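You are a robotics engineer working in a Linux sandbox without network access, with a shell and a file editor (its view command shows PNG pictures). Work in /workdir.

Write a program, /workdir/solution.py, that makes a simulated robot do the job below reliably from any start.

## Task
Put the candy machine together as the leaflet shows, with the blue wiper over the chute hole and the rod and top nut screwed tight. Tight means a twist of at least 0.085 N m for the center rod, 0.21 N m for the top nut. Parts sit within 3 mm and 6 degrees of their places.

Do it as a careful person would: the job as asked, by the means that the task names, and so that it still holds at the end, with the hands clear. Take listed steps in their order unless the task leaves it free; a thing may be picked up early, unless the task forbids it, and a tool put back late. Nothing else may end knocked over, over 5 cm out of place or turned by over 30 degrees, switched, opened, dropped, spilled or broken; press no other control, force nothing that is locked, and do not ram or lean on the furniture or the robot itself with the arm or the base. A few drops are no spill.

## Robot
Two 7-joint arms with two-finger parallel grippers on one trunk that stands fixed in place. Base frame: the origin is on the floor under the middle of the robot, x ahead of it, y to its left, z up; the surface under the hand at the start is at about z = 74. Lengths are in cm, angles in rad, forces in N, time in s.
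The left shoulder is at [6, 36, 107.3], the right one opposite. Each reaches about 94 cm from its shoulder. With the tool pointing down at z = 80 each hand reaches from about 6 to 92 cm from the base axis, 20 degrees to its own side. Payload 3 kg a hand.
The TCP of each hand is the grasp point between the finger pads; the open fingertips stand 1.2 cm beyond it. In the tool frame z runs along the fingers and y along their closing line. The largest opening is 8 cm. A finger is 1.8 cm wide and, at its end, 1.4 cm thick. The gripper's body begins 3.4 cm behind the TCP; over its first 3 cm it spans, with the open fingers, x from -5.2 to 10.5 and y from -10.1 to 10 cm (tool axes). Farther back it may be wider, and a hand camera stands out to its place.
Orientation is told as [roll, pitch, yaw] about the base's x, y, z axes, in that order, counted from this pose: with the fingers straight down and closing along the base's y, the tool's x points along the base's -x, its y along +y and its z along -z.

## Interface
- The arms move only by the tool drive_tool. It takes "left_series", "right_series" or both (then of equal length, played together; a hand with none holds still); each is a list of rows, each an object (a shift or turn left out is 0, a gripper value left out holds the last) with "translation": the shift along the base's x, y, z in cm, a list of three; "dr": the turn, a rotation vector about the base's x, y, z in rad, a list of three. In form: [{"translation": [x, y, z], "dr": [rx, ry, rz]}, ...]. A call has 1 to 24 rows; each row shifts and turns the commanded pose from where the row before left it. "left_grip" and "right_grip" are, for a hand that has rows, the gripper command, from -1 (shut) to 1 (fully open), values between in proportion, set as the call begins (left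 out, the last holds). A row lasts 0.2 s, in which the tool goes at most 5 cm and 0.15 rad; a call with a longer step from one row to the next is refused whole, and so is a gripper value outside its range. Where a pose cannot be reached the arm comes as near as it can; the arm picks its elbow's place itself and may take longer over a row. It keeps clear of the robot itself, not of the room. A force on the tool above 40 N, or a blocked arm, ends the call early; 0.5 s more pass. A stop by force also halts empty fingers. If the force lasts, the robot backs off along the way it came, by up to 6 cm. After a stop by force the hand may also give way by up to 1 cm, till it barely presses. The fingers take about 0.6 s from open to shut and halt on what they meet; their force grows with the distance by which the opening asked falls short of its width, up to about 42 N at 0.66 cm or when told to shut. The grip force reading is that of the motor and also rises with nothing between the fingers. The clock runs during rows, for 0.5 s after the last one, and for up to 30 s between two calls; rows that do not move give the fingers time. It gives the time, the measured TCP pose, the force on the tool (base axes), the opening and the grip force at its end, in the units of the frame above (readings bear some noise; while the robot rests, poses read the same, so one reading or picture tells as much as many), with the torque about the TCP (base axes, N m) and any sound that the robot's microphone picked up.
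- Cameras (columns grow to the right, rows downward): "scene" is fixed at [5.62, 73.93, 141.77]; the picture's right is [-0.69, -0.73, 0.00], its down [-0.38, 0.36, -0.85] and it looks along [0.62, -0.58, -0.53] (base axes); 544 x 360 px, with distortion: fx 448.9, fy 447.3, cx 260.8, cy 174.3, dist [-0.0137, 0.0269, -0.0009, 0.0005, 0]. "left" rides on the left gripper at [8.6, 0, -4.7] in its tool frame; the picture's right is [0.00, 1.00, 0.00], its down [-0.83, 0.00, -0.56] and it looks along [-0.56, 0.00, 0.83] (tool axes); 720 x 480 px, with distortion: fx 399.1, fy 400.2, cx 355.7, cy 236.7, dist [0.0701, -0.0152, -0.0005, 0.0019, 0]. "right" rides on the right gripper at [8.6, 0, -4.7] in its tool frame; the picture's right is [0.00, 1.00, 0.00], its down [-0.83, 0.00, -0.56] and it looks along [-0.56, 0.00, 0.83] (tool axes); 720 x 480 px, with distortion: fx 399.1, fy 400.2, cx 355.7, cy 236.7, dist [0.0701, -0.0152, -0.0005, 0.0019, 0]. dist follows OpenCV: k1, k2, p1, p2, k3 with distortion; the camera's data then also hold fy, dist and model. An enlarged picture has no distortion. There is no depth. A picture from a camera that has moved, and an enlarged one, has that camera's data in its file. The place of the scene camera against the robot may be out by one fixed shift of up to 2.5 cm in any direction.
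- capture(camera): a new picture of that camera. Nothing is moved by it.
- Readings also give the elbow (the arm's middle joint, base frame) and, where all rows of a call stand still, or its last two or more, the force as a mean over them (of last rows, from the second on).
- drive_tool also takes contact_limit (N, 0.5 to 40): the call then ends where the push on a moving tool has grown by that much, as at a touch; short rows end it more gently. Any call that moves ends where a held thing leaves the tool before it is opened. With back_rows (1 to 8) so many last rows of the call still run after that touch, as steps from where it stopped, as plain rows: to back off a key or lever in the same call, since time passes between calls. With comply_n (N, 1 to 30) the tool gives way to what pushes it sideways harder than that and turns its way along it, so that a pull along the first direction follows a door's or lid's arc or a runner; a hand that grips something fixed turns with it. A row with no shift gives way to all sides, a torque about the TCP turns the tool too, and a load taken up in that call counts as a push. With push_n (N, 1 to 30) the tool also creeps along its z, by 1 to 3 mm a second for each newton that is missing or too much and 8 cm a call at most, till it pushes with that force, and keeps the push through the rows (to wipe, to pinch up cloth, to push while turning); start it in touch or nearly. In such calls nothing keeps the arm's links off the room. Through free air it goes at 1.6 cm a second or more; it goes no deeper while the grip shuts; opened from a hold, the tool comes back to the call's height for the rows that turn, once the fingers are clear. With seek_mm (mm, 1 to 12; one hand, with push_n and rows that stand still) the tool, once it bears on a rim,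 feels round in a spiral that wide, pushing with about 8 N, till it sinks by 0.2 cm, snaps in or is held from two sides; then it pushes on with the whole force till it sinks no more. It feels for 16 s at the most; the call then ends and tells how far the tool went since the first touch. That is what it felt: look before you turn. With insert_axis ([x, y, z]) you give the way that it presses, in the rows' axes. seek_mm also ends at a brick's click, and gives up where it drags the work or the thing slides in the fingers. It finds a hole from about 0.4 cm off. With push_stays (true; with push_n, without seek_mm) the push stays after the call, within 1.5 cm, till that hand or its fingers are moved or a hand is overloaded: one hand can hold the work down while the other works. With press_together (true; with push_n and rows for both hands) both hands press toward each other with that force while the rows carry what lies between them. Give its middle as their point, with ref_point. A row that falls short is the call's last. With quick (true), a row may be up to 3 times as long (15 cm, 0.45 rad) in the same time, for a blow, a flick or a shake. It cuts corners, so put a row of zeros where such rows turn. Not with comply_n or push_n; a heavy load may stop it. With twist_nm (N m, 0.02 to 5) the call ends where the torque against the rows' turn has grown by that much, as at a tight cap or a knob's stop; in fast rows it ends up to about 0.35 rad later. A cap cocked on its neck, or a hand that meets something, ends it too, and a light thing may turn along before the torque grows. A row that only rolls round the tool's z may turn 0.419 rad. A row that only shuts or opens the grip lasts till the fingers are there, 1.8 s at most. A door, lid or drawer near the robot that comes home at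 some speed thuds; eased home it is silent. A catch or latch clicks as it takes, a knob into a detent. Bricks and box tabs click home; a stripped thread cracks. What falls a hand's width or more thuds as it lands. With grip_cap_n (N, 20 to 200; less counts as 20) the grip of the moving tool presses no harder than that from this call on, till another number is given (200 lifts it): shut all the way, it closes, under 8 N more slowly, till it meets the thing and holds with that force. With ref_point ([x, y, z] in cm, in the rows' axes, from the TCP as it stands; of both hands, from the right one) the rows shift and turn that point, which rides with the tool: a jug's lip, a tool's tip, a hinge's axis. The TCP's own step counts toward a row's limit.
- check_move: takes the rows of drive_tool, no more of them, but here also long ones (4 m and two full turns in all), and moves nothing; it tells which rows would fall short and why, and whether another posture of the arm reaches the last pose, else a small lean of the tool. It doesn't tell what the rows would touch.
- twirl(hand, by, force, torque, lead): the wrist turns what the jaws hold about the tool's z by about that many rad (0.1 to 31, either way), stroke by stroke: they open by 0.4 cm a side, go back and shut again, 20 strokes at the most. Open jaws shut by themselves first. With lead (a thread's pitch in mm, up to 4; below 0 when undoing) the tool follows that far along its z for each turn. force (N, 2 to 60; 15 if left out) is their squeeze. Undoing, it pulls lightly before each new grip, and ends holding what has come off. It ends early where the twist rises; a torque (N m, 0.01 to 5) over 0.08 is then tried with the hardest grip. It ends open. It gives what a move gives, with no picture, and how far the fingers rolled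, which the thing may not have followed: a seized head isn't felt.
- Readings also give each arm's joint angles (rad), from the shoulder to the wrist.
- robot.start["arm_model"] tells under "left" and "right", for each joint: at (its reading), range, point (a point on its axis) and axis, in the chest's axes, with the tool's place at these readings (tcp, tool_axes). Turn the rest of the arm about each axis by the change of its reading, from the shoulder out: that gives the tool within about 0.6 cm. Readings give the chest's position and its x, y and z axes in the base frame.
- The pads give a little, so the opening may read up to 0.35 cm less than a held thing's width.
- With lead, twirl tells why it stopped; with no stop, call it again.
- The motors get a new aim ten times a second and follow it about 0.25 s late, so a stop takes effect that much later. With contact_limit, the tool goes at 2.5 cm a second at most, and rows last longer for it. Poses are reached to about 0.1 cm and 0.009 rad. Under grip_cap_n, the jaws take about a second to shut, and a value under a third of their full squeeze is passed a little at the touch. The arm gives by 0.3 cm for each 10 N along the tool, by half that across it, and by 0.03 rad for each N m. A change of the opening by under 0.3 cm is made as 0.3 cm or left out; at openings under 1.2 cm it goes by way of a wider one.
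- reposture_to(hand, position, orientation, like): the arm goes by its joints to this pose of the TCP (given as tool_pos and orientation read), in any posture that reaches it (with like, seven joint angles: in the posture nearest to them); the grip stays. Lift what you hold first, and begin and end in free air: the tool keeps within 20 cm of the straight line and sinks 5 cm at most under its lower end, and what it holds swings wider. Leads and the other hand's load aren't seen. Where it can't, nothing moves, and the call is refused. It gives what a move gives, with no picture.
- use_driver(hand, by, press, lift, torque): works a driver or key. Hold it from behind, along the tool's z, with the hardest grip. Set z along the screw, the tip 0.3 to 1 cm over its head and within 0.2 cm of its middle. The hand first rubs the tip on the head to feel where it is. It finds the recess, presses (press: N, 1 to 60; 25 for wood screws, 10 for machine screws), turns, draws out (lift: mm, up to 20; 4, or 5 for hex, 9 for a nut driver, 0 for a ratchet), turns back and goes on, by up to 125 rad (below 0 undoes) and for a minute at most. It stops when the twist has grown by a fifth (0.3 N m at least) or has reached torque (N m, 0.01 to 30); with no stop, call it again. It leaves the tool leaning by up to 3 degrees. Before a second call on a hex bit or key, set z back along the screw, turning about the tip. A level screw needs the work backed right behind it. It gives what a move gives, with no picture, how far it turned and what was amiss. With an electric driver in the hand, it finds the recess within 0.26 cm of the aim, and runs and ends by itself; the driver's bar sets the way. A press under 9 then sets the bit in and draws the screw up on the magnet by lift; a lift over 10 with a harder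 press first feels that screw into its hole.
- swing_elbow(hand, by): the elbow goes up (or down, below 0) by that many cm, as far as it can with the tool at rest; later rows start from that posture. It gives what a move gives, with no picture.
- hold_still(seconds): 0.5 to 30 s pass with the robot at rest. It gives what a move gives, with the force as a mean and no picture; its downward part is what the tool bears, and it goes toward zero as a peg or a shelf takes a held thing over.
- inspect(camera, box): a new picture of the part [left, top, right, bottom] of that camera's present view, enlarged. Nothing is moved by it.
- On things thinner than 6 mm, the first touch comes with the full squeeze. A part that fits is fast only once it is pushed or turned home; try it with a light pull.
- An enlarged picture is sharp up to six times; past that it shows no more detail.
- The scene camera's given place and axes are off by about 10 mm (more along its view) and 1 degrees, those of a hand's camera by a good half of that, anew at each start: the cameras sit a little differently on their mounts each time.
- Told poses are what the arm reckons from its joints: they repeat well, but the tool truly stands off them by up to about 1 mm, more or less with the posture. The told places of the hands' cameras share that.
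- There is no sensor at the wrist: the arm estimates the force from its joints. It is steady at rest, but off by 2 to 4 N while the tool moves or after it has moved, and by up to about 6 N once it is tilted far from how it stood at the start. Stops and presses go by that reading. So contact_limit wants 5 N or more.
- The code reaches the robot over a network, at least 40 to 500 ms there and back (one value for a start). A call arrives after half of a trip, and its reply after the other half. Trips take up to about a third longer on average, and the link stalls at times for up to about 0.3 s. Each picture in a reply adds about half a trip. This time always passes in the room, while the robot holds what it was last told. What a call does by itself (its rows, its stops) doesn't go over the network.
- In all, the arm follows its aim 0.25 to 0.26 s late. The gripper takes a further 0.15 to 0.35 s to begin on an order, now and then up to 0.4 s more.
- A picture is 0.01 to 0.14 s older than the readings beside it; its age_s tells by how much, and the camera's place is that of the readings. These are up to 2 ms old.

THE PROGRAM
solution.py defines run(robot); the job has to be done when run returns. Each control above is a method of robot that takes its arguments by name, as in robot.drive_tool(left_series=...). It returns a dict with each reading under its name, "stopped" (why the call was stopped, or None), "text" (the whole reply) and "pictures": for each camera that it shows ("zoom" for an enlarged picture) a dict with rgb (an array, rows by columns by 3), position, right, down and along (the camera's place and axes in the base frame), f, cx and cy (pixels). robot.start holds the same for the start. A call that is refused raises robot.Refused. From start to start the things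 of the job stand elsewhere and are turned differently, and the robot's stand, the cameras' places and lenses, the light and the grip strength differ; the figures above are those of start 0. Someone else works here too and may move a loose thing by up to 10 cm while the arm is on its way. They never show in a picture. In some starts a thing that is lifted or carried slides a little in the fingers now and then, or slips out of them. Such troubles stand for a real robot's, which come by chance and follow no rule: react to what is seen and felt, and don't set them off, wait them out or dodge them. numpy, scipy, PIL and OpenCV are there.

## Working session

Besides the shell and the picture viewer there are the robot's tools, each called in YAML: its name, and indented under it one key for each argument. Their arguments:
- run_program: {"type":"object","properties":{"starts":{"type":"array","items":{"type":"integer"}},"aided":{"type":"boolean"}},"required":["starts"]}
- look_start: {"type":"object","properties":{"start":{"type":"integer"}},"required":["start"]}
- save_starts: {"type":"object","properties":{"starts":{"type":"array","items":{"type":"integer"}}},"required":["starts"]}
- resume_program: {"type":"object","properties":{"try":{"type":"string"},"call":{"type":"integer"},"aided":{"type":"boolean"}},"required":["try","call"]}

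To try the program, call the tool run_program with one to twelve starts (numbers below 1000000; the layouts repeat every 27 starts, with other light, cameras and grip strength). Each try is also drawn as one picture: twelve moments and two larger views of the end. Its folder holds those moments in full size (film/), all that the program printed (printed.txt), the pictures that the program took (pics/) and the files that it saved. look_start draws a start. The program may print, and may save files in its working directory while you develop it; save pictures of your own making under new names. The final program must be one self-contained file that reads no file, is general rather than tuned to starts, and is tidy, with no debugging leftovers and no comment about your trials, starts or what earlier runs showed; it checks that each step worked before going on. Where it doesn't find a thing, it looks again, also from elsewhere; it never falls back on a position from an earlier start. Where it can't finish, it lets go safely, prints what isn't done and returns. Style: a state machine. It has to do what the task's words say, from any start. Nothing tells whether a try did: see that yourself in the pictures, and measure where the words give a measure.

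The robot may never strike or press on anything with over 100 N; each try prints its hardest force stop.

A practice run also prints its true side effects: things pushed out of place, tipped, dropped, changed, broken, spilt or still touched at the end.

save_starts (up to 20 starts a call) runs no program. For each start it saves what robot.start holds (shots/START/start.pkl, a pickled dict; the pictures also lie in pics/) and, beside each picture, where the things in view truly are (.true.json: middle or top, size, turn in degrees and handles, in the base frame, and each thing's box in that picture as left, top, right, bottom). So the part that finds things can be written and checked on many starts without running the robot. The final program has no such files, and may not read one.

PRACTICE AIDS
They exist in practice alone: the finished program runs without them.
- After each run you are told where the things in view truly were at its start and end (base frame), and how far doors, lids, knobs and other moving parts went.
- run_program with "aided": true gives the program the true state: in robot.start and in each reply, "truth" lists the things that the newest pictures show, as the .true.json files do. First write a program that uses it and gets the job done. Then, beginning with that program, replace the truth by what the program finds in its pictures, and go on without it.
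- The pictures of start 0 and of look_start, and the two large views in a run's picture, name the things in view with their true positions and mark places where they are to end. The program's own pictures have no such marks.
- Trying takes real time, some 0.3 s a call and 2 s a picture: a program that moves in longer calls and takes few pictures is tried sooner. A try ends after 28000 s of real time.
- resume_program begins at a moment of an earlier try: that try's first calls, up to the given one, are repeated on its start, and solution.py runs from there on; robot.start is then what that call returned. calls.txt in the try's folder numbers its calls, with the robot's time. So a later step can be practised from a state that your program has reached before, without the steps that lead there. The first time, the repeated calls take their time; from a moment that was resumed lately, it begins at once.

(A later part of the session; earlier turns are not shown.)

```bash
cd /workdir && wc -l src/*.py && cat src/d_hand.py
```

```text
   222 src/a_geometry.py
   185 src/b_models.py
   266 src/c_vision.py
   308 src/d_hand.py
   317 src/e_room.py
   276 src/f_plan.py
   197 src/g_find.py
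   194 src/h_crew.py
   226 src/i_work.py
   176 src/j_job.py
  2367 total
# ---------------------------------------------------------------- the hands

DOWN = np.diag([-1.0, 1.0, -1.0])
CAMERA_SLANT = rad(34.25)
NOMINAL_MOUNT = pose([8.56, 0, -4.69], turn([0, -CAMERA_SLANT, 0]) @ turn(UP * np.pi / 2))
PICTURE = np.array([720, 480])
WIDEST = 8.0
UPPER_ARM, FOREARM, FOREARM_KINK = 32.65, 39.27, rad(12.1)
WRIST_BACK, WRIST_ASIDE, WRIST_RANGE = 20.7, 8.8, rad(162)
ELBOW_ROOM = 3.5
HOME_REACH = 53.0


def tool_pose(position, yaw=0.0, pitch=0.0):
    """The fingers point down; pitch leans the wrist away from the camera's side."""
    return pose(position, turn(UP * yaw) @ turn([0, pitch, 0]) @ DOWN)


def lean_and_yaw(T):
    """A tool's orientation as a turn about the upright, then a lean about a level axis."""
    lean = turn_onto(-UP, T[:3, 2])
    return turn_of(lean), bearing(-(lean.T @ T[:3, 0]))


def find_pads(first, second):
    """About where the pads are, from what is darker in either of two views, each given with its opening."""
    shifts = np.random.default_rng(0).normal(size=(6000, 1, 3)) * [0.7, 0.7, 1.1] @ NOMINAL_MOUNT[:3, :3].T
    face = np.array([(0.88, y, z) for y in (0.15, 0.5, 0.85) for z in np.arange(-0.4, 1, 0.15)])
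    beside = np.r_[face[:10] + [0, 0.95, 0], [(0.72, y, z) for y in (0.1, 0.3, 0.5, 0.7, 0.9) for z in (1.25, 1.45)]]
    for jitter in (0.2, 0.1, 0.05, 0.0):
        scores = 0.0
        for (width, view), (_, other), side in ((*pair, side) for pair in ((first, second), (second, first)) for side in (-1, 1)):
            darker = np.clip((other.blurred(1)[0] - view.blurred(1)[0]).mean(-1) / 0.4, 0, 1)
            for points, sign in ((face, 1), (beside, -1)):
                pixels = view.project((points + [0, width / 2, 0]) * [1, side, 1] + shifts).astype(np.float32)
                scores += sign * cv2.remap(darker - 0.5 * (sign > 0) * view.filled, pixels, None, cv2.INTER_LINEAR).sum(1)
        best = shifts[np.argsort(-scores)[:30]]
        shifts = np.repeat(best, 60, 0) + jitter * np.random.default_rng(0).normal(size=(1800, 1, 3))
    return pose(best[0, 0])


class Trouble(Exception):
    """A step did not work out. It uses up so many tries."""
    tries = 1


class Lost(Trouble):
    """A thing was looked for everywhere in vain."""
    tries = 4


class NoWay(Trouble):
    """No way leads to a place; nothing has been disturbed."""


class Hand:
    """One arm with its gripper and its camera. load is the part it holds, at pose hold in the tool frame."""

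    def __init__(self, robot, side):
        self.robot, self.side = robot, side
        start = robot.start
        self.chest, self.model = start['chest position'], start['arm_model'][side]
        self.shoulder = np.add(self.chest, self.model['point'][0])
        self.outward = 1 if side == 'left' else -1
        self.middle_yaw = -self.outward * rad(45)
        self.mount = NOMINAL_MOUNT
        self.load = self.hold = self.clasped = None
        self.opening = WIDEST
        self.lens = {key: start['pictures'][side][key] for key in ('f', 'cx', 'cy')}
        self.note(start)
        self.pose = self.measured

    def note(self, reply):
        side = self.side
        rotation = Rotation.from_euler('xyz', reply[side + '_orientation']).as_matrix()
        self.measured = pose(reply[side + '_tool_pos'], rotation @ DOWN)
        self.width = reply[side + '_width']
        self.force = np.array(reply[side + '_force'])
        self.torque = np.array(reply[side + '_wrist_torque'])
        self.joints = np.array(reply[side + '_joint angles'])
        self.elbow = np.array(reply[side + '_elbow'])
        self.reply = reply
        return reply

    def take(self, part, place):
        self.load, self.hold, self.clasped = part, inverse(self.measured) @ place, self.width
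        part.pose, part.placed = None, False

    def release(self):
        part, self.load = self.load, None
        part.pose = self.held_pose()
        return part

    def held_pose(self):
        return self.measured @ self.hold

    def tool_for(self, place):
        return place @ inverse(self.hold)

    def points(self):
        """Points of the hand and its load in the tool frame."""
        return np.concatenate([HAND_BODY, finger_points(self.width)] + ([apply(self.hold, self.load.points())] if self.load else []))

    def own_move(self, control, **options):
        """Runs a control that chooses the tool's way by itself."""
        reply = self.note(getattr(self.robot, control)(hand=self.side, **options))
        self.pose = self.measured
        return reply

    def rows(self, path):
        """The rows for a path, in the steps that the robot resolves, and the pose at which they end."""
        rows, at = [], self.pose
        for T in path:
            shift, vector = np.round((T - at)[:3, 3], 2), np.round(turn_of(T @ inverse(at)), 4)
            rows.append({'translation': shift.tolist(), 'dr': vector.tolist()})
            at = pose(at[:3, 3] + shift, turn(vector) @ at[:3, :3])
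        return rows, at

    def drive(self, path, **options):
        """Goes through the poses, a row each. Tells why it was stopped, if it was."""
        for first in range(0, len(path), 24):
            rows, end = self.rows(path[first:first + 24])
            reply = self.note(self.robot.drive_tool(**{self.side + '_series': rows}, **options))
            short = norm((self.measured - end)[:3, 3]) > 0.7 or norm(turn_of(self.measured @ inverse(end))) > 0.05
            stopped = reply['stopped'] or short and 'it fell short'
            self.pose = self.measured if stopped else end
            if self.load and self.width < self.clasped - 0.5:
                raise Trouble(f'the {self.release().name} slipped out of the fingers')
            if stopped:
                return stopped
        return None

    def posture(self, poses):
        """With the elbow up: reach to spare, the wrist's bend, and its turn from the middle of its range."""
        z = poses[..., :3, 2]
        flange = poses[..., :3, 3] - WRIST_BACK * z - self.shoulder
        forearm = unit(flange)
        for _ in range(3):
            ahead = forearm + 0.35 * unit(flange)
            outward = unit(ahead - dot(ahead, z)[..., None] * z)
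            wrist = flange - WRIST_ASIDE * outward
            reach = norm(wrist, axis=-1)
            cosine = (FOREARM ** 2 + reach ** 2 - UPPER_ARM ** 2) / (2 * FOREARM * reach)
            dip = np.arccos(np.clip(cosine, -1, 1)) - np.arcsin(wrist[..., 2] / reach) + FOREARM_KINK
            forearm = np.cos(dip)[..., None] * unit(wrist * [1, 1, 0]) - np.sin(dip)[..., None] * UP
        bend = np.arctan2(dot(forearm, outward), dot(forearm, z))
        yaw = np.arctan2(dot(outward, -poses[..., :3, 1]), dot(outward, -poses[..., :3, 0]))
        return UPPER_ARM + FOREARM - reach, bend, wrap(yaw - self.middle_yaw)

    def ease(self, poses):
        """How far inside the arm's limits the poses lie, in about cm."""
        spare, bend, yaw = self.posture(poses)
        return np.min([spare, 1.6 + 4 * bend, 12 * (WRIST_RANGE - abs(yaw))], 0)

    def way(self, start, end, step=4.0, turn_step=0.13):
        """Poses on a straight line, turning the way round that the wrist allows."""
        (lean0, yaw0), (lean1, yaw1) = lean_and_yaw(start), lean_and_yaw(end)
        swing = wrap(bearing(end[:3, 3] - self.shoulder) - bearing(start[:3, 3] - self.shoulder))
        yaw = self.posture(end)[2] - self.posture(start)[2] + swing
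        yaw += wrap(yaw1 - yaw0 - yaw)
        shift = end[:3, 3] - start[:3, 3]
        count = int(np.ceil(max(norm(shift) / step, np.hypot(abs(yaw), 1.3 * norm(lean1 - lean0)) / turn_step, 0.5)))
        return [pose(start[:3, 3] + share * shift,
                     turn(lean0 + share * (lean1 - lean0)) @ turn(UP * (yaw0 + share * yaw)) @ DOWN)
                for share in np.arange(1, count + 1) / count]

    def move(self, target, step=4.0, **options):
        return self.drive(self.way(self.pose, target, step), **options)

    def shift(self, by, step=4.0, **options):
        return self.move(pose(by) @ self.pose, step, **options)

    def glide(self, target, point, **options):
        """Goes to a target in ever shorter legs, making up for how far friction holds a point of the tool aside."""
        approach = unit(target[:3, 3] - self.pose[:3, 3])
        distance = norm(target[:3, 3] - self.pose[:3, 3])
        offset = np.zeros(3)
        for left, step in ((1.5, 0.5), (0.8, 0.25), (0.35, 0.15), (0.0, 0.12)):
            if left < distance:
                aim = shifted(target, -left * approach)
                stopped = self.move(shifted(aim, offset), step, **options)
                if stopped:
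                    return stopped
                offset += 0.8 * (apply(aim, point) - apply(self.measured, point)) * [1, 1, 0]
        return None

    def back_off(self, distance, **options):
        return self.move(self.pose @ lift(-distance), 1.0, **options)

    def feel_in(self):
        """Presses lightly down and feels round for the way in."""
        self.drive([self.pose] * 2, push_n=8, seek_mm=3, insert_axis=[0, 0, -1])
        self.pose = self.measured

    def set_width(self, width, **options):
        command = float(np.clip(2 * width / WIDEST - 1, -1, 1))
        self.drive([self.pose], **{self.side + '_grip': command}, **options)

    def rest(self, seconds=0.5):
        self.note(self.robot.hold_still(seconds=seconds))

    def picture(self, box=None):
        if box is None:
            return self.robot.capture(camera=self.side)['pictures'][self.side]
        return self.robot.inspect(camera=self.side, box=[int(edge) for edge in box])['pictures']['zoom']

    def box_round(self, point, size):
        """The part of the picture that shows about size cm round a point of the tool frame."""
        x, y, z = apply(inverse(self.mount), point)
        f = self.lens['f'] / max(z, 1.0)
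        half = np.clip(f * size / 2, 40, 240) * PICTURE / PICTURE[1]
        centre = np.clip([self.lens['cx'] + f * x, self.lens['cy'] + f * y], half, PICTURE - half)
        return np.r_[centre - half, centre + half]

    def look(self, point=None, size=None, screens=()):
        """A view of everything, or an enlarged one of about size cm round a point."""
        self.rest()
        box = None if point is None else self.box_round(apply(inverse(self.measured), point), size)
        return View(self.picture(box), self.measured @ self.mount, [(fingers_shape(self.width), self.measured), *screens])

    def can_follow(self, corners):
        """Asks the robot whether the tool can go through these poses."""
        path = [T for a, b in itertools.pairwise([self.pose, *corners]) for T in self.way(a, b, 20, 0.5)]
        return 'fall short' not in self.robot.check_move(**{self.side + '_series': self.rows(path[:24])[0]})['text']

    def follow(self, corners):
        """Goes by way of the corners, and halts to put the elbow up wherever that is about to stick out."""
        path, least = [], 0
        for a, b in itertools.pairwise([self.pose, *corners]):
            if not np.allclose(a, b):
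                path += self.way(a, b) + [b]
        while path:
            count = max(least, [*self.elbow_sticks_out(path), True].index(True))
            stopped = self.drive(path[:count])
            path, least = path[count:], 2
            if stopped:
                return stopped
            if path:
                self.raise_elbow()
        return None

    def links(self, joints):
        """The places and axes of the arm's joints, and the TCP, at these angles."""
        T, places, axes = pose(self.chest), [], []
        for place, axis, angle in zip(np.array(self.model['point']), unit(np.array(self.model['axis'])), joints - self.model['at']):
            places.append(apply(T, place))
            axes.append(T[:3, :3] @ axis)
            T = T @ pose(place, turn(axis * angle)) @ pose(-place)
        return np.array(places), np.array(axes), apply(T, self.model['tcp'])

    def elbow_sticks_out(self, path):
        """For each pose of a path, whether the elbow will stand out sideways, where the room is not known.

        The arm follows its tool with the least motion of its joints, so the elbow drifts.
        """
        joints = self.joints
        places, axes, tcp = self.links(joints)
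        for a, b in itertools.pairwise([self.pose, *path]):
            jacobian = np.c_[np.cross(axes, tcp - places), 100 * axes].T
            joints = joints + np.linalg.pinv(jacobian, 0.01) @ np.r_[(b - a)[:3, 3], 100 * turn_of(b @ inverse(a))]
            places, axes, tcp = self.links(joints)
            elbow, wrist = self.outward * (places[3:5] - self.shoulder)[:, 1]
            yield bool(elbow > max(ELBOW_ROOM, wrist / 2 + 1))

    def raise_elbow(self):
        self.own_move('swing_elbow', by=20)
        self.unwind()

    def unwind(self):
        """With the upper arm upright, the first and third joints can wind up against each other; this undoes that."""
        first, second, third, *others = self.joints.tolist()
        if abs(third) > 0.5 and abs(second) < 0.15:
            with suppress(self.robot.Refused):
                self.own_move('reposture_to', like=[first + third, float(second * np.cos(third)), 0.0, *others],
                              position=self.reply[self.side + '_tool_pos'], orientation=self.reply[self.side + '_orientation'])

    def settle(self, target):
        """In free air, brings the arm back to its usual posture, and the tool back to its target."""
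        if self.elbow_swing() > rad(20) and self.posture(target)[1] > 0.5:
            self.raise_elbow()
        self.unwind()
        if self.pose is self.measured or norm((self.measured - self.pose)[:3, 3]) > 0.2:
            self.pose = self.measured
            self.move(target)

    def elbow_swing(self):
        """The angle by which the elbow is off its highest place."""
        axis = unit(apply(self.measured, -WRIST_BACK * UP) - self.shoulder)
        return abs(np.arcsin(unit(np.cross(axis, self.elbow - self.shoulder)) @ UP))

    def finger_views(self, width, boxes):
        """Views in the tool frame with the fingers at an opening, each with the opening as measured."""
        self.set_width(width)
        self.rest()
        return [(self.width, View(self.picture(box), NOMINAL_MOUNT)) for box in boxes]

    def calibrate(self):
        """Finds how the camera sits on the hand from the finger pads in its pictures; tells how well they fit."""
        rough = find_pads(*self.finger_views(WIDEST, [None]), *self.finger_views(1.2, [None]))
        self.mount, seen = inverse(rough) @ NOMINAL_MOUNT, []
        for width, middles, size in ((1.2, [0], 3.4), (4, [0], 4.8), (WIDEST, [-4.4, 4.4], 3.4)):
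            seen += self.finger_views(width, [self.box_round([0.5, y, 0], size) for y in middles])
        fit = refine([pads_shape(width) for width, _ in seen], rough, [view for _, view in seen],
                     (0.25, 0.15, 0.1, 0.08), (2, 2, 2, 0.01, 0.01, 0.01))
        self.mount = inverse(fit.pose) @ NOMINAL_MOUNT
        return fit.support
```

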